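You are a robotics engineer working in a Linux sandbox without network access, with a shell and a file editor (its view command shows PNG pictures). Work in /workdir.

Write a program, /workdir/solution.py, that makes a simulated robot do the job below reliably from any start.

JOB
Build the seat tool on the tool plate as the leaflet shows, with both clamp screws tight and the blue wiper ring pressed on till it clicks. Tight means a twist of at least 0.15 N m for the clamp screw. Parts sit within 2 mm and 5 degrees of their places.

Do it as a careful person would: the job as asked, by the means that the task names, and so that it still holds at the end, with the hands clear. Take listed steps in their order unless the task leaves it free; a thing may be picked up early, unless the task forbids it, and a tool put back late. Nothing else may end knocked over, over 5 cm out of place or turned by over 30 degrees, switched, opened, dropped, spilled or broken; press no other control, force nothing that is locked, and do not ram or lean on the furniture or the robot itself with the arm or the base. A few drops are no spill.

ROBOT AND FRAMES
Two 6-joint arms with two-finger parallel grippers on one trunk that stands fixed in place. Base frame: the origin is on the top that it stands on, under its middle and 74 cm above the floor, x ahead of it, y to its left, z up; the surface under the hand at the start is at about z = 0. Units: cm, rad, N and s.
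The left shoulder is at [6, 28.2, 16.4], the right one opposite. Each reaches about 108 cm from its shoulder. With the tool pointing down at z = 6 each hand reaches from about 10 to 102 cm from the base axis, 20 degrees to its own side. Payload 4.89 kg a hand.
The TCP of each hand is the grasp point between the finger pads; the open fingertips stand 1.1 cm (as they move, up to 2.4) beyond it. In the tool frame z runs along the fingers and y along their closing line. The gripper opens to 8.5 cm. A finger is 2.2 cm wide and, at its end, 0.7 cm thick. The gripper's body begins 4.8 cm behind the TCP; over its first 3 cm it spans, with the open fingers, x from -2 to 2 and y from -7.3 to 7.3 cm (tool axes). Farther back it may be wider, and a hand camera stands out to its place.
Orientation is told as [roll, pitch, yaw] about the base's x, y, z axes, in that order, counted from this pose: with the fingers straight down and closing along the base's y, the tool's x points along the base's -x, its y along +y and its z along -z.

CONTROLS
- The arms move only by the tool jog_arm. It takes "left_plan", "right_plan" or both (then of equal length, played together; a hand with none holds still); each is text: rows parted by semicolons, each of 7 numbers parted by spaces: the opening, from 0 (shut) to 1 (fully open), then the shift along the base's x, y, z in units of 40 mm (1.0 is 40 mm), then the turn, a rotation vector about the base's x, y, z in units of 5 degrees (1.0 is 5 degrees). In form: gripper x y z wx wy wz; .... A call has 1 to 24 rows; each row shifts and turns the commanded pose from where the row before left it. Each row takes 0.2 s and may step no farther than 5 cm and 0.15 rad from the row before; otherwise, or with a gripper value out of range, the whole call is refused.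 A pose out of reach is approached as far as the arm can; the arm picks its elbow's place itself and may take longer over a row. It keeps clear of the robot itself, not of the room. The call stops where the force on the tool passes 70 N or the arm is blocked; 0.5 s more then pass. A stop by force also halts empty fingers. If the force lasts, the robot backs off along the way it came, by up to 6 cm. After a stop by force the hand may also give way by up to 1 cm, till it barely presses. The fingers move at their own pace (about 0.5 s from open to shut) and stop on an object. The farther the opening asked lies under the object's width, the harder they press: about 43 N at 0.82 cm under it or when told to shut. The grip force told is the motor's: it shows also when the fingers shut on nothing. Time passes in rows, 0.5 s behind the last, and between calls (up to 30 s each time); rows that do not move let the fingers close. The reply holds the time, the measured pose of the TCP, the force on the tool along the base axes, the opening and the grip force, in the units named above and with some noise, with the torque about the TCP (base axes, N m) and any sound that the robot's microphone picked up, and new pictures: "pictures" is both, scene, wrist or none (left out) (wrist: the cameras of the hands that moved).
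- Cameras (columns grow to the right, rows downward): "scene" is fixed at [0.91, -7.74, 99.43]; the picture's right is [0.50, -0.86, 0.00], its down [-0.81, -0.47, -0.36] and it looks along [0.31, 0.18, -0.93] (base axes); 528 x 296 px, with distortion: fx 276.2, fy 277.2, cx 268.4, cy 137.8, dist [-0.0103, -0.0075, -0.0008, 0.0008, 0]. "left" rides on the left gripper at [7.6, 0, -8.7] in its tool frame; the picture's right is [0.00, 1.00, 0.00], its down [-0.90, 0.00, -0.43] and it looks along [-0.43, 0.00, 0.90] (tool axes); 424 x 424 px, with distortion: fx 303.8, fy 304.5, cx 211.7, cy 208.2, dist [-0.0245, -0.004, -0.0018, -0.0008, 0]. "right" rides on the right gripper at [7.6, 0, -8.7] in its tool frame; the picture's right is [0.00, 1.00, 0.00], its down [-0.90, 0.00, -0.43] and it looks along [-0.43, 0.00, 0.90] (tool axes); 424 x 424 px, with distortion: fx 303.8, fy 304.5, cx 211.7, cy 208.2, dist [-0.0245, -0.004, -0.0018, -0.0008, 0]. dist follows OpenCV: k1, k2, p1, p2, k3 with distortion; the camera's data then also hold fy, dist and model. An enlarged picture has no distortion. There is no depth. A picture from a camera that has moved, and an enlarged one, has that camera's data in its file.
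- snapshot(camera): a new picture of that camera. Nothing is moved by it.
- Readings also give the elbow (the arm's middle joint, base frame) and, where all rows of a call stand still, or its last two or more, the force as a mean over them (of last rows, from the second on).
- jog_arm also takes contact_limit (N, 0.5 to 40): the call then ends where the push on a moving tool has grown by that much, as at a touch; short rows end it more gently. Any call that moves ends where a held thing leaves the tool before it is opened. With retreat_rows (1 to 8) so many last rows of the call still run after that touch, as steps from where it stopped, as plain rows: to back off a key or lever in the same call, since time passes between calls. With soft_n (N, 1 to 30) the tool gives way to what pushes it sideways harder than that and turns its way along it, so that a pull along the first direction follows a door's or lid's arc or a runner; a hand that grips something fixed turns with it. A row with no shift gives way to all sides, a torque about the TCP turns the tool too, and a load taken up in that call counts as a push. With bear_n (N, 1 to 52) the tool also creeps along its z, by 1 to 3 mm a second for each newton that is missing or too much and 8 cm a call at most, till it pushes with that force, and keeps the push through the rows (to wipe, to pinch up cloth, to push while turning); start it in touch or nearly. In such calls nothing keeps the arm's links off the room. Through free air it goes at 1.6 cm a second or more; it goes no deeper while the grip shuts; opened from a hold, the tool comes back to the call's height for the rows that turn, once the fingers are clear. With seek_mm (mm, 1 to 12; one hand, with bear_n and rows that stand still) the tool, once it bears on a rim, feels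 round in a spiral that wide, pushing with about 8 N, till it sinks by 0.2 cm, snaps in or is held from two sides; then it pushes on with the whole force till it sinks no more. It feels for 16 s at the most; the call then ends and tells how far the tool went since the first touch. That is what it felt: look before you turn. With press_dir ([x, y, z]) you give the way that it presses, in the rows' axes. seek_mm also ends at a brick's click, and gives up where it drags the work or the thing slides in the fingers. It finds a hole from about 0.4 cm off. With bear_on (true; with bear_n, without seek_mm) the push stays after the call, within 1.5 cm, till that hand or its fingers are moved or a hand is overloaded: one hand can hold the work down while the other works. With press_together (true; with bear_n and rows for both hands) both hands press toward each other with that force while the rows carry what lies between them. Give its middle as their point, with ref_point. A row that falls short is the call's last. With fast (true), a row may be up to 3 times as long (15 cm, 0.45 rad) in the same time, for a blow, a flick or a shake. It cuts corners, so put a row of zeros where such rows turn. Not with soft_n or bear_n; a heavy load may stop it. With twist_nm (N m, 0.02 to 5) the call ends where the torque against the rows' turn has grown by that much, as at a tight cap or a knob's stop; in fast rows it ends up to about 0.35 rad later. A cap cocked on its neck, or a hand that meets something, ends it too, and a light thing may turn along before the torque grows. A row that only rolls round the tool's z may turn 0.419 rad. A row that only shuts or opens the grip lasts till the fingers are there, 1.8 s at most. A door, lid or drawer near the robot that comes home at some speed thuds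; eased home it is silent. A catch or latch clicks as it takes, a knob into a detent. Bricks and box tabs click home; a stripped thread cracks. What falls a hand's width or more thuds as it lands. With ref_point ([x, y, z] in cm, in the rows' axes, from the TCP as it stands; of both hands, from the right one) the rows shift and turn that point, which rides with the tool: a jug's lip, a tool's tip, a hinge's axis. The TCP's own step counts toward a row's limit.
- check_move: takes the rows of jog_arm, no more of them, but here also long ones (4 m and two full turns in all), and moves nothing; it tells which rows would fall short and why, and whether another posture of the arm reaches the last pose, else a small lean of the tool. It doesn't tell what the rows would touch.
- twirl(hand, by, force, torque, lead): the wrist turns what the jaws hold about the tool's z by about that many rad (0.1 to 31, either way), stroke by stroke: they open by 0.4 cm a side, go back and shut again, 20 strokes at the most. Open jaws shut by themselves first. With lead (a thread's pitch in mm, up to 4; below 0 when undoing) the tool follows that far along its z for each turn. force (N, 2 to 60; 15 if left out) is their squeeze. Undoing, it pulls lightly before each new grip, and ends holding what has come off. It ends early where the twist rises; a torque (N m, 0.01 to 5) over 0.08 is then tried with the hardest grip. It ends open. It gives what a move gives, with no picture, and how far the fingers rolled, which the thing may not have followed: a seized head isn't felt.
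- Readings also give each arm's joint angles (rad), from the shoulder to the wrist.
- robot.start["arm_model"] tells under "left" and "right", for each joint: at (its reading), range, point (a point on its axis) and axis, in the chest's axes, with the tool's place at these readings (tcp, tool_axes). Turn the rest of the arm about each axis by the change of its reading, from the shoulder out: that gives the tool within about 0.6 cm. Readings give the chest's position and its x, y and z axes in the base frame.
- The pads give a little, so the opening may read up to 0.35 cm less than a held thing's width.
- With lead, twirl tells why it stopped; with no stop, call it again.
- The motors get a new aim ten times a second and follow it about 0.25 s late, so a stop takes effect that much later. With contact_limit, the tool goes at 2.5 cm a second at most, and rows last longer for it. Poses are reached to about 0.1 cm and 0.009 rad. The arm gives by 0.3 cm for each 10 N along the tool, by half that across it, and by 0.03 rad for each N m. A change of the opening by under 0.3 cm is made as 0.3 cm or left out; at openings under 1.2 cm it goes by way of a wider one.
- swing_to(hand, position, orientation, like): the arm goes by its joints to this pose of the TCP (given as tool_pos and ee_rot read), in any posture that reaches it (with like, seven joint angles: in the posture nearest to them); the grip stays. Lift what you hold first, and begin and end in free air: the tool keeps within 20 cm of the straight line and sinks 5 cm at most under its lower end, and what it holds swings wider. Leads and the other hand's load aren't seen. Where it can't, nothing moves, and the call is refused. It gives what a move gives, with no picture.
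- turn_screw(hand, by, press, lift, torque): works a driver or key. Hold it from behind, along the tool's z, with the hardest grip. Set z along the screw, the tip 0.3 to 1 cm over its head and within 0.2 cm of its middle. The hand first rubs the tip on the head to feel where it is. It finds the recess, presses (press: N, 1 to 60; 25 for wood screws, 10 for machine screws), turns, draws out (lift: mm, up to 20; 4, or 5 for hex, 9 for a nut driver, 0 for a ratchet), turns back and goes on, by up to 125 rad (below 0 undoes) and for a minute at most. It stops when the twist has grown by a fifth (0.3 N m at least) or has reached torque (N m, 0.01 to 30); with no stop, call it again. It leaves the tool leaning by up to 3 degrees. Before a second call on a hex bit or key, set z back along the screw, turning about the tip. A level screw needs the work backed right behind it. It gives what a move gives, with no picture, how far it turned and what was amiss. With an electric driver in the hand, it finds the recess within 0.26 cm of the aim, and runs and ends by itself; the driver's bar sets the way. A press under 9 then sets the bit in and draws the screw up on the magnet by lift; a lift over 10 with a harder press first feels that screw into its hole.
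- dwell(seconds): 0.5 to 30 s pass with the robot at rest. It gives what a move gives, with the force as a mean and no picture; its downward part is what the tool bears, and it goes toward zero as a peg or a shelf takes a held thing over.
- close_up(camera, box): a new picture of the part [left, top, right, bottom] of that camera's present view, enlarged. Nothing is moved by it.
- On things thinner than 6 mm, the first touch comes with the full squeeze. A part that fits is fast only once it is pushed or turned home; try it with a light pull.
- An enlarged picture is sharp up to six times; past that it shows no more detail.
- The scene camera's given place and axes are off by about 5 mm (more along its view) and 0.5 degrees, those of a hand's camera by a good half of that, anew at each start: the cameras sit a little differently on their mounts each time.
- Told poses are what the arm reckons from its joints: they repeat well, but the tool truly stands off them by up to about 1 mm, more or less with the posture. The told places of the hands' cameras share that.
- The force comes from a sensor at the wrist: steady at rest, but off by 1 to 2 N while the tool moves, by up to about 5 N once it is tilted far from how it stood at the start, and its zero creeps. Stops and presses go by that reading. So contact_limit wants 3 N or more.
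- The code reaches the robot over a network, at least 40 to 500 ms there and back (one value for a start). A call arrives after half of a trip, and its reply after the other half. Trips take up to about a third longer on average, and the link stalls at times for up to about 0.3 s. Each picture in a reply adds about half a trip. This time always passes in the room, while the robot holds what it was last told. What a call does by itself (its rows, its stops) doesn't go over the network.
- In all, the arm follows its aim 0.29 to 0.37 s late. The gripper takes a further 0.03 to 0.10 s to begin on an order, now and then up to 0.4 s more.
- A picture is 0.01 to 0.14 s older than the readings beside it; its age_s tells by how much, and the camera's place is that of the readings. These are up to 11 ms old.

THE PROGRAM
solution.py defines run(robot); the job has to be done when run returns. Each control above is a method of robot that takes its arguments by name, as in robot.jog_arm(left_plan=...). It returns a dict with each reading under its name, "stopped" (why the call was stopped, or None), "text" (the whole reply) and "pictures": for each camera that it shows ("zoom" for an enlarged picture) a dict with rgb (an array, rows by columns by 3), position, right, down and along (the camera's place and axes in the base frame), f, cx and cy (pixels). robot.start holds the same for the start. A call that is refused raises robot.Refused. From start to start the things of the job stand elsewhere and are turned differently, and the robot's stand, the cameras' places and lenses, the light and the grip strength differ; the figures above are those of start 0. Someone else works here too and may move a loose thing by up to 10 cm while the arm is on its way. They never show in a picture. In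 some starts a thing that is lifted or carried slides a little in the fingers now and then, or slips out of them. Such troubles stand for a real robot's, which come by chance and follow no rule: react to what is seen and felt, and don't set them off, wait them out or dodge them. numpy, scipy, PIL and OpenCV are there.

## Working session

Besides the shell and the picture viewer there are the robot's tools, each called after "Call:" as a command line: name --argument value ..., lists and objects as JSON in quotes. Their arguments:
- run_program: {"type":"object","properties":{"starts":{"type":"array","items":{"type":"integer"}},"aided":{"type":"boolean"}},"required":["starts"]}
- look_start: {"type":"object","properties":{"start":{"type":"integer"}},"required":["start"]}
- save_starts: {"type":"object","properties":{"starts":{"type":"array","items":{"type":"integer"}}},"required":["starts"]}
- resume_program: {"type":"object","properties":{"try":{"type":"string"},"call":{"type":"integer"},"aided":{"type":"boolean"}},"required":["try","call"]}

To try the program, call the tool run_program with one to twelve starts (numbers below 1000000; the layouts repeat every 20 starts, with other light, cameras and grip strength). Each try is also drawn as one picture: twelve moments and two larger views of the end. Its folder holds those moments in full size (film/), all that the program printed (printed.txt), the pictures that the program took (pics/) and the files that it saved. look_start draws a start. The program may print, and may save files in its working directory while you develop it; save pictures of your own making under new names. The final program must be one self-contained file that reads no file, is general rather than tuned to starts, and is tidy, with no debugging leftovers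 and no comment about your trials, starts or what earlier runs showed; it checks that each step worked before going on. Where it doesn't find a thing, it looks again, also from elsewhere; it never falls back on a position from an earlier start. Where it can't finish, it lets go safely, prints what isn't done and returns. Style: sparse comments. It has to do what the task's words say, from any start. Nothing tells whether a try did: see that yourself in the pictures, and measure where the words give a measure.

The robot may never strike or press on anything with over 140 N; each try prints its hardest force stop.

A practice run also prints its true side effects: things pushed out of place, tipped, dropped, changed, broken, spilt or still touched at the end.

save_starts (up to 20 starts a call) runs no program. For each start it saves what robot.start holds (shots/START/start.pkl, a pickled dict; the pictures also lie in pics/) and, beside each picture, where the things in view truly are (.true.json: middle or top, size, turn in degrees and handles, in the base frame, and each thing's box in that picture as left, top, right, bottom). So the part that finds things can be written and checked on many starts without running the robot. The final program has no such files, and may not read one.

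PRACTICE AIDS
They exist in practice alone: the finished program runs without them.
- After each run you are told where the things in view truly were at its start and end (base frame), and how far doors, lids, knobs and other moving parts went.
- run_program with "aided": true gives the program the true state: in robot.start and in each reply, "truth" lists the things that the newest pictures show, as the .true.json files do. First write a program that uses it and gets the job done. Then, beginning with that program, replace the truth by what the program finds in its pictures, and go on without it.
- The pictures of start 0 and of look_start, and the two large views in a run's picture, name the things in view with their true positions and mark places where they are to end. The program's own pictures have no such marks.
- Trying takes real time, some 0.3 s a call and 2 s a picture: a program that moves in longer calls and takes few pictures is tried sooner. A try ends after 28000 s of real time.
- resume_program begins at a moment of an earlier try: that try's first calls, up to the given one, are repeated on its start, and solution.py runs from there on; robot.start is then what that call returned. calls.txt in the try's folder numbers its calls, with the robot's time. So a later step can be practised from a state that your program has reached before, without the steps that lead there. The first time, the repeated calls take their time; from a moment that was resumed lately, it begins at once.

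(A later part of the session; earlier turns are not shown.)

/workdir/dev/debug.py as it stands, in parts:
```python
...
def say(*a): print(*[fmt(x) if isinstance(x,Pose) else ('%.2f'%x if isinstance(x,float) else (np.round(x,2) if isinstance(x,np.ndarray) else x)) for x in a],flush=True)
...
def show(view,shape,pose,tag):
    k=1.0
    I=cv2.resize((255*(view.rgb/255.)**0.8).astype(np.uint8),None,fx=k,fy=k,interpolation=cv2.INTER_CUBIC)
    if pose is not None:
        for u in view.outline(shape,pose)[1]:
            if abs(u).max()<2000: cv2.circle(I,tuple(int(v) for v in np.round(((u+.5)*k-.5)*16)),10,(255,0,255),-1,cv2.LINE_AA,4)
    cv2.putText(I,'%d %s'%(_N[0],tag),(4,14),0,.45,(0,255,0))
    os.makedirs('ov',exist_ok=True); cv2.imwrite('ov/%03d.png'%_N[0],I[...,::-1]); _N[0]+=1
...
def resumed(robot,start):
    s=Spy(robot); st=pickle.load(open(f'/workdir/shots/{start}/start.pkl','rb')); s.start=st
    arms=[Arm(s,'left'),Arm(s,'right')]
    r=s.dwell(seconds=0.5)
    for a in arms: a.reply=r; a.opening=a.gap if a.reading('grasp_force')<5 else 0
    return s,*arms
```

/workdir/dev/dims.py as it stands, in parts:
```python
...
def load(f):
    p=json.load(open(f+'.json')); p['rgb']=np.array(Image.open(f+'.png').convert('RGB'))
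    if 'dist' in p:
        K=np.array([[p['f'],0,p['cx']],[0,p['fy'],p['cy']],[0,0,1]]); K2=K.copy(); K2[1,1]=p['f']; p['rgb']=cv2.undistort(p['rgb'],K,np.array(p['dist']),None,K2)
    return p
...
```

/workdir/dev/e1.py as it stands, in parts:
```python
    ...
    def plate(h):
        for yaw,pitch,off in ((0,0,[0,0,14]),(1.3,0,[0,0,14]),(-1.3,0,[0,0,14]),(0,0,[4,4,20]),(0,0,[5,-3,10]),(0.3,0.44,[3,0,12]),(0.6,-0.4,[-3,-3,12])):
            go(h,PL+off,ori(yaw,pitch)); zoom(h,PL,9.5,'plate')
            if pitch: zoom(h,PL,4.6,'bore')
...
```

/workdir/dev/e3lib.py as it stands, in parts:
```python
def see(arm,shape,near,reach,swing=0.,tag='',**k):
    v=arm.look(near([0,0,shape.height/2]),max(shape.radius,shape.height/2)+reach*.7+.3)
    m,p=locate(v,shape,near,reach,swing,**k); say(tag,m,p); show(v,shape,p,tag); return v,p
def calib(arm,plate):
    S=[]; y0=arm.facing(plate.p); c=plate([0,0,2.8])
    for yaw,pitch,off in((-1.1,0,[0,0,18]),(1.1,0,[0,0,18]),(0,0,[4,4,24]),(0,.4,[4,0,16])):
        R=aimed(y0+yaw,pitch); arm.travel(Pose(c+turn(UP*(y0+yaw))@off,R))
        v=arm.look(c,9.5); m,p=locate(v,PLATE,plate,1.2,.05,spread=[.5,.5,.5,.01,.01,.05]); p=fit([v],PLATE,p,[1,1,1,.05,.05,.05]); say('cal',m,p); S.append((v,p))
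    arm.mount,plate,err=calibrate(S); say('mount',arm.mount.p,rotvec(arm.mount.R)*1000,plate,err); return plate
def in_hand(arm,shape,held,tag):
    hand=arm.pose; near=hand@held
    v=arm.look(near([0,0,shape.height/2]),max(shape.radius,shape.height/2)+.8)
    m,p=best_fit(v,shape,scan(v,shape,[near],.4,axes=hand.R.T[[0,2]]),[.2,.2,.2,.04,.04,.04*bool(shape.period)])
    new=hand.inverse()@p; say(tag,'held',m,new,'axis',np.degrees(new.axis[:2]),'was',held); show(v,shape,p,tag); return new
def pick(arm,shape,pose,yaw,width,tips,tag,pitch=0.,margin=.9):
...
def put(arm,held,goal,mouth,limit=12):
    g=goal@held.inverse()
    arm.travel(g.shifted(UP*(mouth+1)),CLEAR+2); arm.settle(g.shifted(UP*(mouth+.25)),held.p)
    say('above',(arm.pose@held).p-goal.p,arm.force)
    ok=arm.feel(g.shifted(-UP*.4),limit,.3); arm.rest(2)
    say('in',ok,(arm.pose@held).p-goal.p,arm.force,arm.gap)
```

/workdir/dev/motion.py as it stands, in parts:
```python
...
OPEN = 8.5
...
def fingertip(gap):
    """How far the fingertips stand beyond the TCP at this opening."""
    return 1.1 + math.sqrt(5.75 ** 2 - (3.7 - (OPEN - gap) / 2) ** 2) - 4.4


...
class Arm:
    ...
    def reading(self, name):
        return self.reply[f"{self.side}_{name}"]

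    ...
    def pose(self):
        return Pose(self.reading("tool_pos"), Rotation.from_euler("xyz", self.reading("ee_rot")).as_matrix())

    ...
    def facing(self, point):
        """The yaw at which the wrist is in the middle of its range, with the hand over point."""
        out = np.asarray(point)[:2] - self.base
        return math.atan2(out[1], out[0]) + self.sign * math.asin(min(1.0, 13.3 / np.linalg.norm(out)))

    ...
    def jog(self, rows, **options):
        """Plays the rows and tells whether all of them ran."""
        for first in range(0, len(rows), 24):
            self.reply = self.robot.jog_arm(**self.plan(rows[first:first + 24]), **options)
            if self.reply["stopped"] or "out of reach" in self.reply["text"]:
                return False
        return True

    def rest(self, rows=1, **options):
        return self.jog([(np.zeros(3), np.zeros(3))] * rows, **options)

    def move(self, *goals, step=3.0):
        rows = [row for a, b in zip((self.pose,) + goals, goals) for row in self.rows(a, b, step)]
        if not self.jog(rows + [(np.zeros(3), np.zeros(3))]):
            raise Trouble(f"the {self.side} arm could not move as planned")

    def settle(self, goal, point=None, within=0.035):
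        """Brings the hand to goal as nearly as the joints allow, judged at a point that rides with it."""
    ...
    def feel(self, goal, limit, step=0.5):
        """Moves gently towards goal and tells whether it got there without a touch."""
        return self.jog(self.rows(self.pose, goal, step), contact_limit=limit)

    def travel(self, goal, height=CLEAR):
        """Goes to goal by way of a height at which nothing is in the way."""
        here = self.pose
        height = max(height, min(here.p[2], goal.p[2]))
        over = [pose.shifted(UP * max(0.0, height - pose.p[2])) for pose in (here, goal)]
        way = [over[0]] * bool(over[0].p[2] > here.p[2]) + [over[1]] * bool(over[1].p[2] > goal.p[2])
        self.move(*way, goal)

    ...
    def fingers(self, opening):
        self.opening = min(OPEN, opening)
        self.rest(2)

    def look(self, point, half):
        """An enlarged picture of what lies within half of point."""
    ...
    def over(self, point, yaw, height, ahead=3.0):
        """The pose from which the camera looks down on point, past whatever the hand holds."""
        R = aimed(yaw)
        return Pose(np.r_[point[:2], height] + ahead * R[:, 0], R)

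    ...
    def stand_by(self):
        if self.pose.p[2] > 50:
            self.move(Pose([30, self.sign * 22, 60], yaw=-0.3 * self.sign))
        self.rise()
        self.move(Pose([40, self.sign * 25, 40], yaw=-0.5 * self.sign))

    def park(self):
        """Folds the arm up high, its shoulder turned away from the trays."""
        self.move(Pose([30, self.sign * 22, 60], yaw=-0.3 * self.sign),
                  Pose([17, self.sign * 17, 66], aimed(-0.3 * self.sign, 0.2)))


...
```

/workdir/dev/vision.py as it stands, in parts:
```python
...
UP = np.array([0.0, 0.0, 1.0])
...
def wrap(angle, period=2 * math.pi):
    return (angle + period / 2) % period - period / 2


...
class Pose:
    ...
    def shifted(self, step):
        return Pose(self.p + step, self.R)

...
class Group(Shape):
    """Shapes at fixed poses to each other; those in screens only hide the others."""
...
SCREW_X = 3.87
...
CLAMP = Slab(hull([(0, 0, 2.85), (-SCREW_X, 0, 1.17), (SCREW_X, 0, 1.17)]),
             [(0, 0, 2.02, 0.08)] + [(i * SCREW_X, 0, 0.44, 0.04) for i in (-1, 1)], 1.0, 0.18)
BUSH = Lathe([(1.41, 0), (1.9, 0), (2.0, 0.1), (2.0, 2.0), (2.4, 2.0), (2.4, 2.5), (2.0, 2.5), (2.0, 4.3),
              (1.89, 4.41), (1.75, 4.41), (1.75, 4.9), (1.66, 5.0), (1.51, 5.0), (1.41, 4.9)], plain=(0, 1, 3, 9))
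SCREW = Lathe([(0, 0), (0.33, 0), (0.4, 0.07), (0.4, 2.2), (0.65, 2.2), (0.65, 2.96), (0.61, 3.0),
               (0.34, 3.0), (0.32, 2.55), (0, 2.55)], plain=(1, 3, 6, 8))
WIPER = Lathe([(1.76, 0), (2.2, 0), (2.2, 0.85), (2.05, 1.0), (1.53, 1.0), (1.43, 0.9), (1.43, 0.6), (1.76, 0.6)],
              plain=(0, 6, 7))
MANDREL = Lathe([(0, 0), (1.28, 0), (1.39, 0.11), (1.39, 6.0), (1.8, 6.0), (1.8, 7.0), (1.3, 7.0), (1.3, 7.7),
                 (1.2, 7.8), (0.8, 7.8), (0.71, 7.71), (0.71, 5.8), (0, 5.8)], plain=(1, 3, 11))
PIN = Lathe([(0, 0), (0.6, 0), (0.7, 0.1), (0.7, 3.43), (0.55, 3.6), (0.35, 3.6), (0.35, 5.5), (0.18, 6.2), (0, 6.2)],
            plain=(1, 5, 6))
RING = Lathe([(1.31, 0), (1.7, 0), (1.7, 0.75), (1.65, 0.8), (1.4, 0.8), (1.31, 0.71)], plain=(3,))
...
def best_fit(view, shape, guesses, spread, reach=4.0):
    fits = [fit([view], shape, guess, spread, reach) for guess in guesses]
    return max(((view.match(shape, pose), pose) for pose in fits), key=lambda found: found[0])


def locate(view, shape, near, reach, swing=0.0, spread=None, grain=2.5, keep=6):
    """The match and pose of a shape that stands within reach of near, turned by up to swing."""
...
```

View /workdir/v.png

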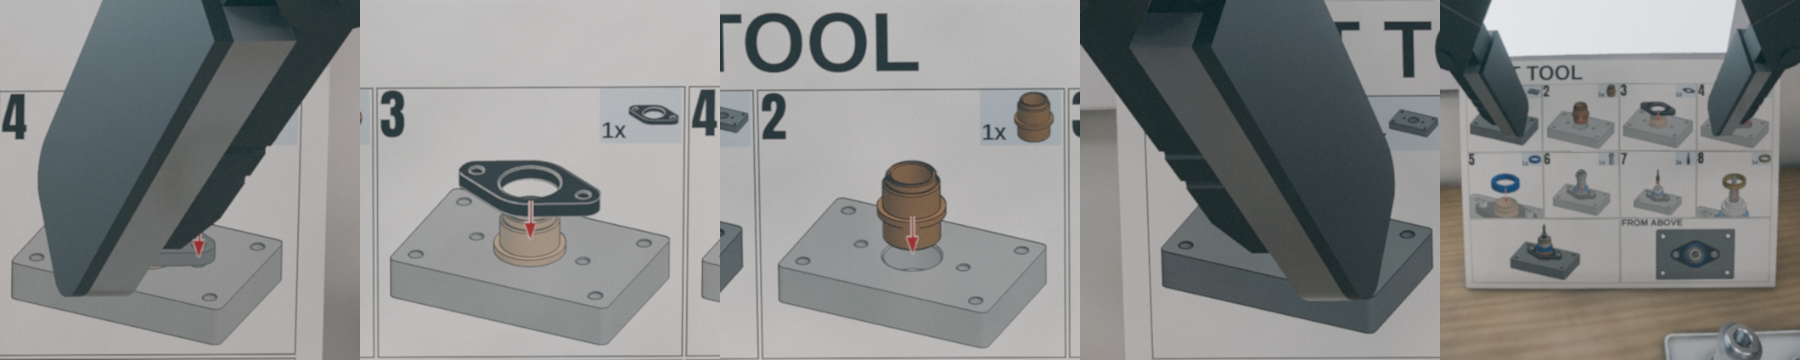

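```bash
cd /workdir; cat > dev/e7.py <<'EOF'
def tr(robot,names=('clamp screw','oval clamp','tool plate')):
    r=robot.snapshot(camera='scene')
    print('      truth',[(t['name'][-5:],t['centre'],t['yaw'],t['tilt']) for t in r['truth'] if t['name'] in names],flush=True)
def heads(arm,plate,yaw,ahead=2):
    arm.fingers(OPEN)
    arm.travel(arm.over(plate.p,yaw,11,ahead),11)
    v=arm.look(plate([0,0,4.5]),6)
    m,c=locate(v,Group([(CLAMP,Pose()),(BUSH,Pose([0,0,-2.5]))],period=math.pi),plate@Pose([0,0,3.3]),.3,.02,spread=[.2,.2,.02,0,0,.03])
    out=[]; ps=[]
    for sg in(1,-1):
        sh=Group([(SCREW,Pose())],[(CLAMP,Pose([-sg*SCREW_X,0,.9]))],0)
        near=Pose(c.p+plate.R@[sg*SCREW_X,0,-.85],yaw=plate.yaw)
        w=arm.look(near([0,0,2.5]),1.5)
        ms,p=best_fit(w,sh,[near.shifted(UP*z) for z in np.arange(-.4,.41,.1)],[.01,.01,.2,0,0,0])
        show(w,sh,p,'head'); out.append('%.2f %.3f'%(ms,p.p[2]-c.p[2]+3.3)); ps.append(p)
    say('heads',m,c,out); return ps
def roll(a): n=math.ceil(abs(a)/.41); return [(np.zeros(3),UP*a/n)]*n
Z=[(np.zeros(3),np.zeros(3))]
def strokes(arm,p,total,limit):
    f=arm.facing(p); arm.fingers(1.65); z=p[2]+2.2+.2+fingertip(1.3)
    g=Pose([p[0],p[1],z],yaw=f+2.3); arm.travel(g.shifted(UP*1.2),10); arm.settle(g.shifted(UP*1.0)); say(arm.feel(g,5)); arm.settle(g)
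    while total>.01:
        a=min(total,4.6); total-=a
        arm.opening=0; ok=arm.jog(Z+roll(-a)+Z,twist_nm=limit)
        say('turn',ok,arm.pose.p-g.p,math.degrees(wrap(arm.pose.yaw-f)),arm.force,arm.reading('moment'),arm.gap,arm.reply['time'])
        if not ok: arm.fingers(1.65); break
        arm.opening=1.65; g=g.shifted(-UP*a*.0199)
        arm.jog(Z+roll(a)+[(g.p-arm.pose.p,np.zeros(3))]+Z)
        say('back',arm.pose.p-g.p,arm.force,arm.reading('moment'),arm.gap)
    arm.feel(arm.pose.shifted(UP*1.5),8)
def run(robot):
    _VERB[0]=1
    robot,L,arm=resumed(robot,0)
    print(robot.start['arm_model']['right']['range'])
    mp,mR,pp,py=pickle.load(open('/workdir/runs/008_start0/state.pkl','rb')); arm.mount=Pose(mp,mR); plate=Pose(pp,yaw=py)
    tr(robot)
    ps=heads(arm,plate,plate.yaw-math.pi/2); ps=heads(arm,plate,plate.yaw+math.pi/2)
    for p in ps: strokes(arm,p.p,27.6,.12); tr(robot)
    ps=heads(arm,plate,plate.yaw+math.pi/2)
    strokes(arm,ps[0].p,(ps[0].p[2]-2.15)/.0199,.12); tr(robot)
    strokes(arm,ps[1].p,13,.3); tr(robot)
    ps=heads(arm,plate,plate.yaw+math.pi/2)
    strokes(arm,ps[0].p,9,.3); tr(robot)
    ps=heads(arm,plate,plate.yaw+math.pi/2)
EOF
cat dev/vision.py dev/motion.py dev/debug.py dev/e3lib.py dev/e7.py > solution.py
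```

```text
(no output)
```

Call:
resume_program --try "008_start0" --call 119 --aided true

```text
start 0: the program ran to its end; ended at 381 s after 120 calls; force stops 0; side effects: none; picture: runs/012_start0/film.png
truly, at the start (base frame, cm): tool plate middle [21.0, 3.4, 1.4], turned 64.0 degrees; bronze guide bush middle [28.1, 20.6, 3.0], turned -89.0 degrees; oval clamp middle [21.0, 28.5, 1.8], turned -89.0 degrees; seat mandrel middle [28.7, -14.3, 4.4], turned -95.0 degrees; brass setting ring middle [21.3, -21.7, 1.6], turned -95.0 degrees; blue wiper ring middle [22.0, -13.8, 1.0], turned -95.0 degrees; seat tool leaflet middle [49.6, -5.7, 13.3], turned -95.0 degrees; yellow hex key middle [28.4, 30.2, 6.2], turned -89.0 degrees
truly, at the end (base frame, cm): tool plate middle [21.0, 3.4, 1.4], turned 64.0 degrees; bronze guide bush middle [21.0, 3.4, 3.3], turned -92.0 degrees; oval clamp middle [21.0, 3.4, 3.8], turned -118.0 degrees; seat mandrel middle [28.7, -14.3, 4.4], turned -95.0 degrees; brass setting ring middle [21.3, -21.7, 1.6], turned -95.0 degrees; clamp screw middle [22.7, 6.9, 3.6], turned -45.0 degrees; clamp screw middle [19.3, -0.1, 3.6], turned -82.0 degrees; blue wiper ring middle [22.0, -13.8, 1.0], turned -95.0 degrees; bush tray middle [24.4, 25.8, 2.4], turned -89.0 degrees; mandrel tray middle [25.0, -18.0, 1.0], turned -95.0 degrees; yellow hex key middle [28.4, 30.2, 6.2], turned -89.0 degrees; seat tool leaflet middle [49.6, -5.7, 13.3], turned -95.0 degrees
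 0.1  0.7] [-0.05, -0.14, -0.01] 1.64
turn True [-0.03  0.01 -0.03] -131.79 [-3.4 -2.2  0.4] [0.02, -0.1, 0.0] 1.32 265.60
back [0.01 0.06 0.05] [-0.1  1.  -0.1] [-0.14, 0.0, 0.0] 1.68
turn True [-0.01  0.   -0.02] -131.85 [-2.9 -1.7 -0.3] [-0.1, -0.04, 0.03] 1.12 273.10
back [0.09 0.04 0.18] [0.  0.4 0.7] [-0.07, 0.02, -0.02] 1.64
turn True [-0.04  0.05  0.06] -131.33 [-3.6  1.3  0.4] [0.03, -0.1, 0.0] 1.27 280.70
back [ 0.11 -0.02  0.08] [-0.3  0.9  0.1] [-0.15, -0.05, -0.01] 1.64
turn True [-0.   -0.02 -0.02] -131.90 [-2.4 -1.3  0.2] [-0.06, 0.01, 0.0] 1.16 288.10
back [ 0.1  -0.02  0.08] [-0.2  0.7  0.3] [-0.12, -0.03, -0.01] 1.64
turn True [-0.02  0.05  0.  ] -131.67 [-2.2  2.   0.7] [-0.09, 0.14, -0.01] 1.27 295.70
back [0.11 0.   0.08] [-0.2 -0.2 -0.2] [-0.02, -0.03, 0.0] 1.68
      truth [('plate', [21.0, 3.4, 1.4], 64.0, 0), ('clamp', [21.0, 3.4, 3.8], -117.0, 0), ('screw', [22.7, 6.9, 3.7], 172.0, 0), ('screw', [19.3, -0.1, 3.7], 172.0, 0)]
heads 0.73 [21.06 3.41 3.29 yaw 62.7 tilt 0.0] ['0.68 2.193', '0.51 2.162']
True
turn True [ 0.01 -0.03 -0.03] 27.25 [-1.  -0.3  0.4] [0.03, -0.14, -0.01] 1.16 323.50
back [0.01 0.04 0.05] [-1.1  0.3  0. ] [-0.04, -0.16, 0.0] 1.64
      truth [('plate', [21.0, 3.4, 1.4], 64.0, 0), ('clamp', [21.0, 3.4, 3.8], -118.0, 0), ('screw', [22.7, 6.9, 3.6], 55.0, 0), ('screw', [19.3, -0.1, 3.7], 172.0, 0)]
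True
   #91 t343 jog_arm {'twist_nm': 0.3} [19.37, -0.11, 6.97] F [-3.0, 1.7, 0.8] M [-0.18, -0.18, -0.04] gap 1.16 42.6 stopped in row 14 (right hand): the torque grew by the amount asked; the commanded pose is now the measured one
turn False [-0.01 -0.03 -0.03] -108.90 [-3.   1.7  0.8] [-0.18, -0.18, -0.04] 1.16 343.00
      truth [('plate', [21.0, 3.4, 1.4], 64.0, 0), ('clamp', [21.0, 3.4, 3.8], -117.0, 0), ('screw', [22.7, 6.9, 3.6], 55.0, 0), ('screw', [19.3, -0.1, 3.6], -82.0, 0)]
heads 0.72 [21.07 3.38 3.29 yaw 62.8 tilt 0.0] ['0.70 2.167', '0.77 2.130']
True
   #112 t372 jog_arm {'twist_nm': 0.3} [22.74, 6.84, 7.01] F [-1.9, 0.9, 0.3] M [-0.13, -0.21, -0.25] gap 1.16 43.0 stopped in row 10 (right hand): the torque grew by the amount asked; the commanded pose is now the measured one
turn False [-0.02 -0.03  0.  ] -9.68 [-1.9  0.9  0.3] [-0.13, -0.21, -0.25] 1.16 372.20
      truth [('plate', [21.0, 3.4, 1.4], 64.0, 0), ('clamp', [21.0, 3.4, 3.8], -118.0, 0), ('screw', [22.7, 6.9, 3.6], -45.0, 0), ('screw', [19.3, -0.1, 3.6], -82.0, 0)]
heads 0.73 [21.09 3.40 3.29 yaw 62.6 tilt 0.0] ['0.73 2.130', '0.78 2.157']
```

```bash
cd /workdir; cut -c1-250 runs/012_start0/printed.txt
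```

```text
[[-2.96706, 2.96706], [-1.65806, 1.95477], [0.0, 0.0], [0.03491, 2.86234], [-1.15192, 4.76475], [-2.96706, 2.96706], [-3.05433, 3.05433]]
      truth [('plate', [21.0, 3.4, 1.4], 64.0, 0), ('clamp', [21.0, 3.4, 3.8], -115.0, 0), ('screw', [22.7, 6.9, 4.2], -24.0, 0), ('screw', [19.3, -0.1, 4.2], -25.0, 0)]
heads 0.69 [21.09 3.40 3.29 yaw 64.3 tilt 0.0] ['0.78 2.756', '0.79 2.776']
heads 0.71 [21.07 3.40 3.30 yaw 64.7 tilt 0.0] ['0.73 2.770', '0.78 2.760']
True
turn True [-0.03  0.01 -0.08] -131.85 [-0.8  0.  -0.1] [0.02, -0.12, 0.01] 1.16 197.90
back [-0.06  0.03  0.02] [ 0.  -0.4  0.1] [0.04, -0.01, -0.01] 1.64
turn True [-0.01  0.03 -0.09] -131.68 [-0.2  2.1 -2.7] [-0.22, -0.09, -0.02] 1.32 206.60
back [ 0.04 -0.05  0.13] [-0.2  0.9  0.1] [-0.15, -0.04, 0.0] 1.68
turn True [-0.01  0.04  0.04] -131.85 [-2.1  3.4 -0.4] [0.07, -0.07, -0.01] 1.16 215.00
back [0.03 0.   0.1 ] [-0.3 -0.1  0.4] [-0.01, -0.05, 0.0] 1.64
turn True [ 0.   -0.01  0.05] -132.08 [-1.7  3.8 -0.2] [0.05, -0.01, 0.02] 1.32 222.80
back [ 0.04 -0.04  0.06] [-0.2  0.9  0.9] [-0.13, -0.04, -0.01] 1.68
turn True [ 0.    0.   -0.01] -131.97 [-3.2  2.8 -0.8] [0.01, -0.17, 0.02] 1.16 230.80
back [ 0.02 -0.01  0.04] [-0.3  0.7  0.2] [-0.11, -0.04, 0.0] 1.64
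turn True [-0.02 -0.01 -0.04] -131.85 [-2.   3.3 -0.4] [0.08, 0.0, 0.01] 1.32 238.40
back [ 0.07 -0.07  0.06] [-0.7  0.3  0.2] [-0.06, -0.11, 0.0] 1.68
      truth [('plate', [21.0, 3.4, 1.4], 64.0, 0), ('clamp', [21.0, 3.3, 3.8], -116.0, 0), ('screw', [22.7, 6.9, 3.7], 172.0, 0), ('screw', [19.3, -0.2, 4.2], -25.0, 0)]
True
turn True [-0.02 -0.04 -0.03] -131.79 [-3.1 -2.3  0.2] [-0.01, 0.09, 0.01] 1.12 258.20
back [0.02 0.   0.05] [-1.   0.1  0.7] [-0.05, -0.14, -0.01] 1.64
turn True [-0.03  0.01 -0.03] -131.79 [-3.4 -2.2  0.4] [0.02, -0.1, 0.0] 1.32 265.60
back [0.01 0.06 0.05] [-0.1  1.  -0.1] [-0.14, 0.0, 0.0] 1.68
turn True [-0.01  0.   -0.02] -131.85 [-2.9 -1.7 -0.3] [-0.1, -0.04, 0.03] 1.12 273.10
back [0.09 0.04 0.18] [0.  0.4 0.7] [-0.07, 0.02, -0.02] 1.64
turn True [-0.04  0.05  0.06] -131.33 [-3.6  1.3  0.4] [0.03, -0.1, 0.0] 1.27 280.70
back [ 0.11 -0.02  0.08] [-0.3  0.9  0.1] [-0.15, -0.05, -0.01] 1.64
turn True [-0.   -0.02 -0.02] -131.90 [-2.4 -1.3  0.2] [-0.06, 0.01, 0.0] 1.16 288.10
back [ 0.1  -0.02  0.08] [-0.2  0.7  0.3] [-0.12, -0.03, -0.01] 1.64
turn True [-0.02  0.05  0.  ] -131.67 [-2.2  2.   0.7] [-0.09, 0.14, -0.01] 1.27 295.70
back [0.11 0.   0.08] [-0.2 -0.2 -0.2] [-0.02, -0.03, 0.0] 1.68
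      truth [('plate', [21.0, 3.4, 1.4], 64.0, 0), ('clamp', [21.0, 3.4, 3.8], -117.0, 0), ('screw', [22.7, 6.9, 3.7], 172.0, 0), ('screw', [19.3, -0.1, 3.7], 172.0, 0)]
heads 0.73 [21.06 3.41 3.29 yaw 62.7 tilt 0.0] ['0.68 2.193', '0.51 2.162']
True
turn True [ 0.01 -0.03 -0.03] 27.25 [-1.  -0.3  0.4] [0.03, -0.14, -0.01] 1.16 323.50
back [0.01 0.04 0.05] [-1.1  0.3  0. ] [-0.04, -0.16, 0.0] 1.64
      truth [('plate', [21.0, 3.4, 1.4], 64.0, 0), ('clamp', [21.0, 3.4, 3.8], -118.0, 0), ('screw', [22.7, 6.9, 3.6], 55.0, 0), ('screw', [19.3, -0.1, 3.7], 172.0, 0)]
True
   #91 t343 jog_arm {'twist_nm': 0.3} [19.37, -0.11, 6.97] F [-3.0, 1.7, 0.8] M [-0.18, -0.18, -0.04] gap 1.16 42.6 stopped in row 14 (right hand): the torque grew by the amount asked; the commanded pose is now the measured one
turn False [-0.01 -0.03 -0.03] -108.90 [-3.   1.7  0.8] [-0.18, -0.18, -0.04] 1.16 343.00
      truth [('plate', [21.0, 3.4, 1.4], 64.0, 0), ('clamp', [21.0, 3.4, 3.8], -117.0, 0), ('screw', [22.7, 6.9, 3.6], 55.0, 0), ('screw', [19.3, -0.1, 3.6], -82.0, 0)]
heads 0.72 [21.07 3.38 3.29 yaw 62.8 tilt 0.0] ['0.70 2.167', '0.77 2.130']
True
   #112 t372 jog_arm {'twist_nm': 0.3} [22.74, 6.84, 7.01] F [-1.9, 0.9, 0.3] M [-0.13, -0.21, -0.25] gap 1.16 43.0 stopped in row 10 (right hand): the torque grew by the amount asked; the commanded pose is now the measured one
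turn False [-0.02 -0.03  0.  ] -9.68 [-1.9  0.9  0.3] [-0.13, -0.21, -0.25] 1.16 372.20
      truth [('plate', [21.0, 3.4, 1.4], 64.0, 0), ('clamp', [21.0, 3.4, 3.8], -118.0, 0), ('screw', [22.7, 6.9, 3.6], -45.0, 0), ('screw', [19.3, -0.1, 3.6], -82.0, 0)]
heads 0.73 [21.09 3.40 3.29 yaw 62.6 tilt 0.0] ['0.73 2.130', '0.78 2.157']
```

```bash
cd /workdir
python - <<'EOF'
s=open('/workdir/dev/e7.py').read()
s=s[:s.index('def run(')]+'''
def run(robot):
    _VERB[0]=1
    robot,L,arm=resumed(robot,0)
    mp,mR,pp,py=pickle.load(open('/workdir/runs/008_start0/state.pkl','rb')); arm.mount=Pose(mp,mR); plate=Pose(pp,yaw=py)
    ps=heads(arm,plate,plate.yaw+math.pi/2)
    for p,steps in ((ps[1].p,[-.04]*9+[.06]*14),(ps[0].p,[-.05]*20)):
        arm.fingers(1.7); z=p[2]+2.2+.2+fingertip(1.3)
        g=Pose([p[0],p[1],z],yaw=plate.yaw+.3); arm.travel(g.shifted(UP*1.2),10); arm.settle(g.shifted(UP*1.0)); say(arm.feel(g,5)); arm.settle(g)
        arm.rest(3); say('free',arm.force,arm.reading('moment'))
        arm.fingers(0); say('shut',arm.force,arm.reading('moment'),arm.gap)
        for a in steps:
            arm.jog(roll(a)+Z*2)
            r=robot.snapshot(camera='scene')
            say(math.degrees(arm.pose.yaw-g.yaw),arm.force,arm.reading('moment'),arm.gap,[t['yaw'] for t in r['truth'] if t['name'] in('clamp screw','tool plate','oval clamp')])
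            if abs(arm.reading('moment')[2])>1.2: break
        arm.fingers(1.7); arm.feel(arm.pose.shifted(UP*1.5),8)
    heads(arm,plate,plate.yaw+math.pi/2)
'''
open('/workdir/dev/e8.py','w').write(s)
EOF
cat dev/vision.py dev/motion.py dev/debug.py dev/e3lib.py dev/e8.py > solution.py; tail -1 runs/012_start0/calls.txt
```

```text
239 381.1 s close_up
```

Call:
resume_program --try "012_start0" --call 239 --aided true

```text
start 0: the program ran to its end; ended at 493 s after 129 calls; force stops 0; side effects: none; picture: runs/013_start0/film.png
truly, at the start (base frame, cm): tool plate middle [21.0, 3.4, 1.4], turned 64.0 degrees; bronze guide bush middle [28.1, 20.6, 3.0], turned -89.0 degrees; oval clamp middle [21.0, 28.5, 1.8], turned -89.0 degrees; seat mandrel middle [28.7, -14.3, 4.4], turned -95.0 degrees; brass setting ring middle [21.3, -21.7, 1.6], turned -95.0 degrees; blue wiper ring middle [22.0, -13.8, 1.0], turned -95.0 degrees; seat tool leaflet middle [49.6, -5.7, 13.3], turned -95.0 degrees; yellow hex key middle [28.4, 30.2, 6.2], turned -89.0 degrees
truly, at the end (base frame, cm): tool plate middle [21.0, 3.4, 1.4], turned 64.0 degrees; bronze guide bush middle [21.1, 3.4, 3.3], turned -92.0 degrees; oval clamp middle [21.0, 3.4, 3.8], turned -118.0 degrees; seat mandrel middle [28.7, -14.3, 4.4], turned -95.0 degrees; brass setting ring middle [21.3, -21.7, 1.6], turned -95.0 degrees; clamp screw middle [22.7, 6.9, 3.6], turned -49.0 degrees; clamp screw middle [19.3, -0.1, 3.6], turned -78.0 degrees; blue wiper ring middle [22.0, -13.8, 1.0], turned -95.0 degrees; bush tray middle [24.4, 25.8, 2.4], turned -89.0 degrees; mandrel tray middle [25.0, -18.0, 1.0], turned -95.0 degrees; yellow hex key middle [28.4, 30.2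, 6.2], turned -89.0 degrees; seat tool leaflet middle [49.6, -5.7, 13.3], turned -95.0 degrees
-3.87 [ 0.1  0.8 -0.3] [-0.1, 0.0, -0.27] 1.20 [64.0, -118.0, -45.0, -81.0]
-0.44 [-0.5  0.5 -0.9] [-0.07, -0.06, -0.21] 1.25 [64.0, -118.0, -45.0, -80.0]
3.17 [-1.1  0.2 -0.4] [-0.06, -0.13, -0.22] 1.27 [64.0, -118.0, -45.0, -80.0]
6.61 [-0.7 -0.3 -0.5] [0.04, -0.12, -0.19] 1.27 [64.0, -118.0, -45.0, -80.0]
10.05 [-0.1  0.  -0.1] [-0.02, -0.01, -0.14] 1.27 [64.0, -118.0, -45.0, -79.0]
13.54 [-1.1  0.4  0.7] [-0.1, -0.16, -0.13] 1.32 [64.0, -118.0, -45.0, -79.0]
16.92 [-0.6 -0.2 -0.1] [0.01, -0.1, -0.12] 1.32 [64.0, -118.0, -45.0, -79.0]
20.36 [-0.2  0.6 -0.3] [-0.15, 0.1, -0.07] 1.32 [64.0, -118.0, -45.0, -79.0]
23.86 [-0.6  0.6 -0.2] [-0.13, 0.0, -0.07] 1.32 [64.0, -118.0, -45.0, -78.0]
27.35 [-0.3  0.8 -0.2] [-0.14, -0.01, -0.07] 1.32 [64.0, -118.0, -45.0, -78.0]
True
free [ 0.3  0.  -0.6] [-0.02, 0.02, -0.01]
shut [ 0.2 -0.8  0. ] [0.01, -0.16, 0.04] 1.32
-2.56 [0.3 0.7 0.1] [-0.13, 0.0, 0.13] 1.32 [64.0, -118.0, -45.0, -78.0]
-5.48 [ 0.1  1.1 -0.9] [-0.16, -0.04, 0.16] 1.32 [64.0, -118.0, -45.0, -78.0]
-8.34 [0.  0.2 0.1] [-0.12, -0.08, 0.14] 1.32 [64.0, -118.0, -45.0, -78.0]
-11.38 [-0.8  0.3  0. ] [-0.1, -0.06, 0.04] 1.32 [64.0, -118.0, -45.0, -78.0]
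-14.19 [ 0.4  0.7 -0.6] [-0.08, -0.1, 0.05] 1.32 [64.0, -118.0, -45.0, -78.0]
-17.22 [0.6 0.5 0.3] [-0.14, 0.06, 0.03] 1.27 [64.0, -118.0, -45.0, -78.0]
-19.97 [ 0.6 -0.2 -0.1] [-0.05, 0.11, -0.01] 1.27 [64.0, -118.0, -45.0, -78.0]
-22.84 [ 0.4  0.4 -0.4] [-0.02, 0.0, -0.03] 1.27 [64.0, -118.0, -45.0, -78.0]
-25.65 [ 0.6  0.6 -0.1] [-0.14, 0.07, -0.07] 1.25 [64.0, -118.0, -45.0, -78.0]
-28.63 [0.2 0.8 0. ] [-0.14, -0.01, -0.08] 1.20 [64.0, -118.0, -45.0, -78.0]
-31.66 [-0.2 -0.3 -0.4] [0.01, -0.04, -0.09] 1.20 [64.0, -118.0, -45.0, -78.0]
-34.35 [ 0.2 -0.3 -0.5] [0.06, 0.0, -0.04] 1.16 [64.0, -118.0, -45.0, -78.0]
-37.05 [ 0.2  0.  -0.4] [-0.07, 0.06, 0.12] 1.16 [64.0, -118.0, -45.0, -78.0]
-39.57 [ 0.2  0.4 -0.5] [-0.14, -0.08, 0.19] 1.16 [64.0, -118.0, -45.0, -78.0]
-42.32 [ 0.1  0.5 -0.9] [-0.13, -0.09, 0.27] 1.20 [64.0, -118.0, -46.0, -78.0]
-45.36 [ 0.1 -0.2  0.3] [-0.08, -0.02, 0.25] 1.20 [64.0, -118.0, -47.0, -78.0]
-48.22 [0.3 0.5 0.4] [-0.17, 0.01, 0.23] 1.25 [64.0, -118.0, -47.0, -78.0]
-51.03 [-0.3  0.  -0.1] [-0.08, -0.09, 0.18] 1.25 [64.0, -118.0, -48.0, -78.0]
-53.95 [-0.1 -0.4 -0.2] [-0.02, -0.06, 0.22] 1.27 [64.0, -118.0, -48.0, -78.0]
-56.87 [ 0.6  0.4 -0.6] [-0.14, 0.03, 0.18] 1.27 [64.0, -118.0, -49.0, -78.0]
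heads 0.72 [21.08 3.37 3.29 yaw 62.5 tilt 0.0] ['0.74 2.164', '0.76 2.149']
```

```bash
cd /workdir; cut -c1-200 runs/013_start0/printed.txt | head -32
```

```text
heads 0.73 [21.08 3.39 3.29 yaw 62.6 tilt 0.0] ['0.73 2.155', '0.81 2.168']
True
free [-0.5  0.7 -0.8] [-0.09, -0.07, 0.0]
shut [-0.1  1.2 -0.4] [-0.15, -0.04, -0.06] 1.25
-2.33 [ 0.   0.8 -0.5] [-0.14, -0.03, -0.06] 1.25 [64.0, -118.0, -45.0, -82.0]
-4.68 [-0.3  0.8  0.2] [-0.08, -0.05, -0.09] 1.25 [64.0, -118.0, -45.0, -82.0]
-7.08 [-0.8  0.2  0.3] [-0.08, -0.06, -0.11] 1.20 [64.0, -118.0, -45.0, -82.0]
-9.26 [-1.1  0.   0.7] [-0.04, -0.13, -0.1] 1.16 [64.0, -118.0, -45.0, -82.0]
-11.26 [-0.6  0.9 -0.6] [-0.16, -0.04, -0.04] 1.16 [64.0, -118.0, -45.0, -82.0]
-13.44 [-1.2 -0.3  0.8] [-0.1, -0.11, 0.12] 1.12 [64.0, -118.0, -45.0, -82.0]
-15.33 [0.2 1.9 0. ] [-0.19, -0.16, 0.24] 1.16 [64.0, -118.0, -45.0, -82.0]
-17.68 [ 0.   1.1 -0.5] [-0.23, -0.05, 0.33] 1.20 [64.0, -118.0, -45.0, -82.0]
-19.92 [0.1 0.7 0. ] [-0.15, -0.19, 0.27] 1.20 [64.0, -118.0, -45.0, -82.0]
-17.17 [-0.2  0.4 -0.1] [0.01, 0.03, 0.09] 1.16 [64.0, -118.0, -45.0, -82.0]
-13.73 [-0.4  0.   0.5] [-0.09, 0.0, -0.08] 1.12 [64.0, -118.0, -45.0, -82.0]
-10.46 [-1.1  0.5  1.1] [-0.2, -0.07, -0.25] 1.16 [64.0, -118.0, -45.0, -82.0]
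-7.25 [-0.9  1.6  0.1] [-0.12, -0.14, -0.3] 1.20 [64.0, -118.0, -45.0, -81.0]
-3.87 [ 0.1  0.8 -0.3] [-0.1, 0.0, -0.27] 1.20 [64.0, -118.0, -45.0, -81.0]
-0.44 [-0.5  0.5 -0.9] [-0.07, -0.06, -0.21] 1.25 [64.0, -118.0, -45.0, -80.0]
3.17 [-1.1  0.2 -0.4] [-0.06, -0.13, -0.22] 1.27 [64.0, -118.0, -45.0, -80.0]
6.61 [-0.7 -0.3 -0.5] [0.04, -0.12, -0.19] 1.27 [64.0, -118.0, -45.0, -80.0]
10.05 [-0.1  0.  -0.1] [-0.02, -0.01, -0.14] 1.27 [64.0, -118.0, -45.0, -79.0]
13.54 [-1.1  0.4  0.7] [-0.1, -0.16, -0.13] 1.32 [64.0, -118.0, -45.0, -79.0]
16.92 [-0.6 -0.2 -0.1] [0.01, -0.1, -0.12] 1.32 [64.0, -118.0, -45.0, -79.0]
20.36 [-0.2  0.6 -0.3] [-0.15, 0.1, -0.07] 1.32 [64.0, -118.0, -45.0, -79.0]
23.86 [-0.6  0.6 -0.2] [-0.13, 0.0, -0.07] 1.32 [64.0, -118.0, -45.0, -78.0]
27.35 [-0.3  0.8 -0.2] [-0.14, -0.01, -0.07] 1.32 [64.0, -118.0, -45.0, -78.0]
True
free [ 0.3  0.  -0.6] [-0.02, 0.02, -0.01]
shut [ 0.2 -0.8  0. ] [0.01, -0.16, 0.04] 1.32
-2.56 [0.3 0.7 0.1] [-0.13, 0.0, 0.13] 1.32 [64.0, -118.0, -45.0, -78.0]
-5.48 [ 0.1  1.1 -0.9] [-0.16, -0.04, 0.16] 1.32 [64.0, -118.0, -45.0, -78.0]
```

```bash
cd /workdir
cat > dev/e9.py <<'EOF'
def tr(robot):
    r=robot.snapshot(camera='left')
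    print('      truth',[(t['name'][-7:],t['centre'],t['foot_top_z'],t['tilt']) for t in r['truth'] if t['name'] not in('seat tool leaflet','mandrel tray','bush tray','yellow hex key','clamp screw','oval clamp')],flush=True)
def run(robot):
    _VERB[0]=2
    robot,arm,R=resumed(robot,0)
    R.stand_by(); R.park(); arm.stand_by(); arm.move(Pose([26,0,24],yaw=-1))
    plate=calib(arm,Pose([21,3.4,0],yaw=math.radians(64)))
    pickle.dump((arm.mount.p,arm.mount.R,plate.p,plate.yaw),open('state.pkl','wb'))
    Y=-.3
    arm.travel(arm.over(plate.p,Y,13))
    _,bush=see(arm,Group([(BUSH,Pose())],[(CLAMP,Pose([0,0,2.5]))],0),plate@Pose([0,0,.8]),.4,0,'bush in',spread=[.2,.2,.02,0,0,0])
    held=pick(arm,WIPER,Pose([22,-13.8,.5]),Y,4.4,.15,'wiper')
    put(arm,held,Pose(bush([0,0,4.4]),yaw=Y+held.yaw),.6,8); tr(robot)
    for lim in(15,25,35):
        arm.feel(arm.pose.shifted(-UP*1.2),lim,.1); say((arm.pose@held).p-bush.p); tr(robot)
        if 'click' in arm.reply['text']: break
    in_hand(arm,WIPER,held,'wiper')
    arm.fingers(5.3); arm.travel(arm.over(plate.p,Y,13),13)
    _,w=see(arm,WIPER,bush.shifted(UP*4.4),.3,0,'wiper on',spread=[.02,.02,.3,0,0,0])
    held=pick(arm,MANDREL,Pose([28.7,-14.3,.5]),Y,3.6,5.9,'mandrel')
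    put(arm,held,Pose(bush.p,yaw=Y+held.yaw),5.5,12); tr(robot)
    arm.fingers(4.5); arm.travel(arm.over(plate.p,Y,15),15)
    _,m=see(arm,Group([(MANDREL,Pose())],[(WIPER,Pose([0,0,4.4])),(BUSH,Pose())],0),bush,.3,0,'mandrel in',spread=[.1,.1,.1,0,0,0])
    held=pick(arm,PIN,Pose([28.1,-22.3,.5]),Y,.7,3.7,'pin')
    put(arm,held,Pose(m([0,0,5.3]),yaw=Y+held.yaw),2.5,6); tr(robot)
    arm.fingers(2); arm.travel(arm.over(plate.p,Y,19),19)
    _,p=see(arm,Group([(PIN,Pose())],[(MANDREL,Pose([0,0,-5.8]))],0),m.shifted(UP*5.8),.3,0,'pin in',spread=[.02,.02,.4,0,0,0])
    held=pick(arm,RING,Pose([21.3,-21.7,1.2]),Y,3.4,.15,'ring')
    put(arm,held,Pose(m([0,0,7.0]),yaw=Y+held.yaw),5.5,8); tr(robot)
    arm.fingers(4.3); arm.travel(arm.over(plate.p,Y,19),19)
    _,p=see(arm,Group([(RING,Pose())],[(MANDREL,Pose([0,0,-7])),(PIN,Pose([0,0,-1.2]))],0),m.shifted(UP*7),.3,0,'ring on',spread=[.02,.02,.4,0,0,0])
EOF
cat dev/vision.py dev/motion.py dev/debug.py dev/e3lib.py dev/e9.py > solution.py
```

```text
(no output)
```

Call:
resume_program --try "012_start0" --call 239 --aided true

```text
start 0: the program crashed; ended at 383 s after 2 calls; force stops 0; side effects: none; picture: runs/014_start0/film.png
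truly, at the start (base frame, cm): tool plate middle [21.0, 3.4, 1.4], turned 64.0 degrees; bronze guide bush middle [28.1, 20.6, 3.0], turned -89.0 degrees; oval clamp middle [21.0, 28.5, 1.8], turned -89.0 degrees; seat mandrel middle [28.7, -14.3, 4.4], turned -95.0 degrees; brass setting ring middle [21.3, -21.7, 1.6], turned -95.0 degrees; blue wiper ring middle [22.0, -13.8, 1.0], turned -95.0 degrees; seat tool leaflet middle [49.6, -5.7, 13.3], turned -95.0 degrees; yellow hex key middle [28.4, 30.2, 6.2], turned -89.0 degrees
truly, at the end (base frame, cm): tool plate middle [21.0, 3.4, 1.4], turned 64.0 degrees; bronze guide bush middle [21.0, 3.4, 3.3], turned -92.0 degrees; oval clamp middle [21.0, 3.4, 3.8], turned -118.0 degrees; seat mandrel middle [28.7, -14.3, 4.4], turned -95.0 degrees; brass setting ring middle [21.3, -21.7, 1.6], turned -95.0 degrees; clamp screw middle [22.7, 6.9, 3.6], turned -45.0 degrees; clamp screw middle [19.3, -0.1, 3.6], turned -82.0 degrees; blue wiper ring middle [22.0, -13.8, 1.0], turned -95.0 degrees; bush tray middle [24.4, 25.8, 2.4], turned -89.0 degrees; mandrel tray middle [25.0, -18.0, 1.0], turned -95.0 degrees; yellow hex key middle [28.4, 30.2, 6.2], turned -89.0 degrees; seat tool leaflet middle [49.6, -5.7, 13.3], turned -95.0 degrees
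   #1 t382 dwell {'seconds': 0.5} [19.25, 4.34, 11.05] F [-0.2, 1.0, -0.9] M [-0.14, -0.01, -0.02] gap 8.53 0.0 None
Traceback (most recent call last):
  File "solution.py", line 637, in run
    R.stand_by(); R.park(); arm.stand_by(); arm.move(Pose([26,0,24],yaw=-1))
    ~~~~~~~~~~^^
  File "solution.py", line 535, in stand_by
    self.rise()
    ~~~~~~~~~^^
  File "solution.py", line 530, in rise
    self.move(self.pose.shifted(UP * max(0.0, height - self.pose.p[2])))
    ~~~~~~~~~^^^^^^^^^^^^^^^^^^^^^^^^^^^^^^^^^^^^^^^^^^^^^^^^^^^^^^^^^^^
  File "solution.py", line 481, in move
    if not self.jog(rows + [(np.zeros(3), np.zeros(3))]):
           ~~~~~~~~^^^^^^^^^^^^^^^^^^^^^^^^^^^^^^^^^^^^^
  File "solution.py", line 471, in jog
    self.reply = self.robot.jog_arm(**self.plan(rows[first:first + 24]), **options)
                 ~~~~~~~~~~~~~~~~~~^^^^^^^^^^^^^^^^^^^^^^^^^^^^^^^^^^^^^^^^^^^^^^^^
  File "solution.py", line 581, in f
    r=getattr(s._r,name)(**k); s.n+=1
Refused: 1.00353 is not a number from 0 to 1
```

```bash
cd /workdir; cut -c1-330 runs/014_start0/printed.txt | head -48
```

```text
   #1 t382 dwell {'seconds': 0.5} [19.25, 4.34, 11.05] F [-0.2, 1.0, -0.9] M [-0.14, -0.01, -0.02] gap 8.53 0.0 None
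Traceback (most recent call last):
  File "solution.py", line 637, in run
    R.stand_by(); R.park(); arm.stand_by(); arm.move(Pose([26,0,24],yaw=-1))
    ~~~~~~~~~~^^
  File "solution.py", line 535, in stand_by
    self.rise()
    ~~~~~~~~~^^
  File "solution.py", line 530, in rise
    self.move(self.pose.shifted(UP * max(0.0, height - self.pose.p[2])))
    ~~~~~~~~~^^^^^^^^^^^^^^^^^^^^^^^^^^^^^^^^^^^^^^^^^^^^^^^^^^^^^^^^^^^
  File "solution.py", line 481, in move
    if not self.jog(rows + [(np.zeros(3), np.zeros(3))]):
           ~~~~~~~~^^^^^^^^^^^^^^^^^^^^^^^^^^^^^^^^^^^^^
  File "solution.py", line 471, in jog
    self.reply = self.robot.jog_arm(**self.plan(rows[first:first + 24]), **options)
                 ~~~~~~~~~~~~~~~~~~^^^^^^^^^^^^^^^^^^^^^^^^^^^^^^^^^^^^^^^^^^^^^^^^
  File "solution.py", line 581, in f
    r=getattr(s._r,name)(**k); s.n+=1
Refused: 1.00353 is not a number from 0 to 1
```

```bash
cd /workdir; sed -i "s/a.opening=a.gap if/a.opening=min(OPEN,a.gap) if/" dev/debug.py; cat dev/vision.py dev/motion.py dev/debug.py dev/e3lib.py dev/e9.py > solution.py
```

```text
(no output)
```

Call:
resume_program --try "012_start0" --call 239 --aided true

```text
start 0: the program ran to its end; ended at 559 s after 128 calls; force stops 0; side effects: tool mandrel is still touched; picture: runs/015_start0/film.png
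truly, at the start (base frame, cm): tool plate middle [21.0, 3.4, 1.4], turned 64.0 degrees; bronze guide bush middle [28.1, 20.6, 3.0], turned -89.0 degrees; oval clamp middle [21.0, 28.5, 1.8], turned -89.0 degrees; seat mandrel middle [28.7, -14.3, 4.4], turned -95.0 degrees; brass setting ring middle [21.3, -21.7, 1.6], turned -95.0 degrees; blue wiper ring middle [22.0, -13.8, 1.0], turned -95.0 degrees; seat tool leaflet middle [49.6, -5.7, 13.3], turned -95.0 degrees; yellow hex key middle [28.4, 30.2, 6.2], turned -89.0 degrees
truly, at the end (base frame, cm): tool plate middle [21.0, 3.4, 1.4], turned 64.0 degrees; bronze guide bush middle [21.1, 3.4, 3.3], turned -92.0 degrees; oval clamp middle [21.0, 3.4, 3.8], turned -118.0 degrees; seat mandrel middle [11.1, 31.9, 1.6], turned 88.0 degrees; pilot pin middle [20.7, 3.5, 3.7], turned -95.0 degrees; brass setting ring middle [20.5, 3.6, 6.8], turned -93.0 degrees; clamp screw middle [22.7, 6.9, 3.6], turned -45.0 degrees; clamp screw middle [19.3, -0.1, 3.6], turned -82.0 degrees; blue wiper ring middle [20.5, 3.4, 5.9], turned -87.0 degrees; mandrel tray middle [25.0, -18.0, 1.0], turned -95.0 degrees; seat tool leaflet middle [49.6, -5.7, 13.3], turned -95.0 degrees; yellow hex key middle [28.4, 30.2, 6.2], turned -89.0 degrees; bush tray middle [24.4, 25.8, 2.4], turned -89.0 degrees
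ush', [21.1, 3.4, 3.3], [0.8, 5.8], 0), ('mandrel', [21.1, 3.5, 11.0], [7.0, 15.0], 4), ('lot pin', [28.1, -22.3, 3.6], [0.5, 6.7], 0), ('ng ring', [21.3, -21.7, 1.6], [1.2, 2.0], 0), ('er ring', [20.4, 3.4, 5.9], [4.6, 7.3], 22)]
mandrel in 0.17 [20.71 3.56 0.69 yaw 64.1 tilt 0.0]
pin 0.83 [28.03 -22.24 0.50 yaw -0.0 tilt 0.0]
pin 0.71 [28.02 -22.23 0.49 yaw 0.0 tilt 0.0]
   #84 t500 jog_arm {'contact_limit': 8} [28.01, -22.27, 6.67] F [0.9, 0.5, -0.4] M [-0.06, 0.13, 0.0] gap 1.6 0.0 None
at [-0.02 -0.04  0.01] [0.4 0.5 0.2]
gripped 0.69 42.60 [0.6 0.8 0.3]
   #91 t508 jog_arm {'contact_limit': 15} [27.94, -22.23, 9.11] F [0.8, 0.1, -0.6] M [-0.02, 0.11, -0.01] gap 0.69 42.3 None
lifted 0.69 [ 0.8  0.1 -0.6]
pin held 0.51 [0.16 0.02 -6.43 yaw 17.1 tilt 0.5] axis [ 0.46 -0.05] was [0.03 0.06 -6.15 yaw 17.1 tilt 0.2]
above [-0.05 -0.05  2.77] [ 0.8  0.5 -0.3]
   #100 t521 jog_arm {'contact_limit': 6} [20.62, 3.58, 11.98] F [0.7, 0.0, -0.9] M [0.01, 0.1, -0.01] gap 0.69 42.2 None
in True [ 0.08 -0.04 -0.44] [ 0.7  0.3 -0.7] 0.69
      truth [('l plate', [21.0, 3.4, 1.4], [0.0, 2.8], 0), ('de bush', [21.1, 3.4, 3.3], [0.8, 5.8], 0), ('mandrel', [10.9, 32.0, 1.6], [-0.9, 4.1], 87), ('lot pin', [20.7, 3.6, 9.0], [5.8, 12.1], 1), ('ng ring', [21.3, -21.7, 1.6], [1.2, 2.0], 0), ('er ring', [20.6, 3.4, 5.9], [4.6, 7.3], 21)]
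pin in 0.11 [20.42 3.51 6.60 yaw 64.1 tilt 0.0]
ring 0.92 [21.29 -21.69 1.17 yaw 0.0 tilt 0.0]
ring 0.87 [21.26 -21.66 1.15 yaw 0.0 tilt 0.0]
   #112 t536 jog_arm {'contact_limit': 8} [21.25, -21.64, 3.64] F [1.2, 0.2, -0.1] M [-0.03, 0.16, 0.0] gap 4.35 0.0 None
at [-0.01  0.02  0.  ] [ 1.2  0.2 -0.1]
gripped 3.32 43.00 [ 1.2 -0.1  0.9]
   #114 t539 jog_arm {'contact_limit': 15} [21.27, -21.64, 6.1] F [0.7, -0.2, -0.5] M [0.02, 0.09, -0.01] gap 3.32 42.8 None
lifted 3.32 [ 0.7 -0.2 -0.5]
ring held 0.77 [0.07 0.03 -2.57 yaw 17.2 tilt 0.9] axis [-0.88 -0.14] was [0.03 -0.01 -2.50 yaw 17.2 tilt 0.1]
above [-0.02 -0.    5.72] [ 0.9  0.4 -0.4]
   #123 t554 jog_arm {'contact_limit': 8} [20.65, 3.55, 9.92] F [0.6, 0.1, 0.0] M [-0.02, 0.08, 0.0] gap 3.32 42.1 None
in True [-0.03  0.   -0.33] [ 0.4  0.1 -0.3] 3.32
      truth [('l plate', [21.0, 3.4, 1.4], [0.0, 2.8], 0), ('de bush', [21.1, 3.4, 3.3], [0.8, 5.8], 0), ('mandrel', [11.1, 31.9, 1.6], [-0.8, 4.0], 87), ('lot pin', [20.7, 3.5, 3.7], [0.6, 6.8], 0), ('ng ring', [20.7, 3.5, 7.9], [7.5, 8.3], 1), ('er ring', [20.6, 3.4, 5.9], [4.6, 7.3], 21)]
ring on 0.47 [20.42 3.66 7.65 yaw 64.1 tilt 0.0]
```

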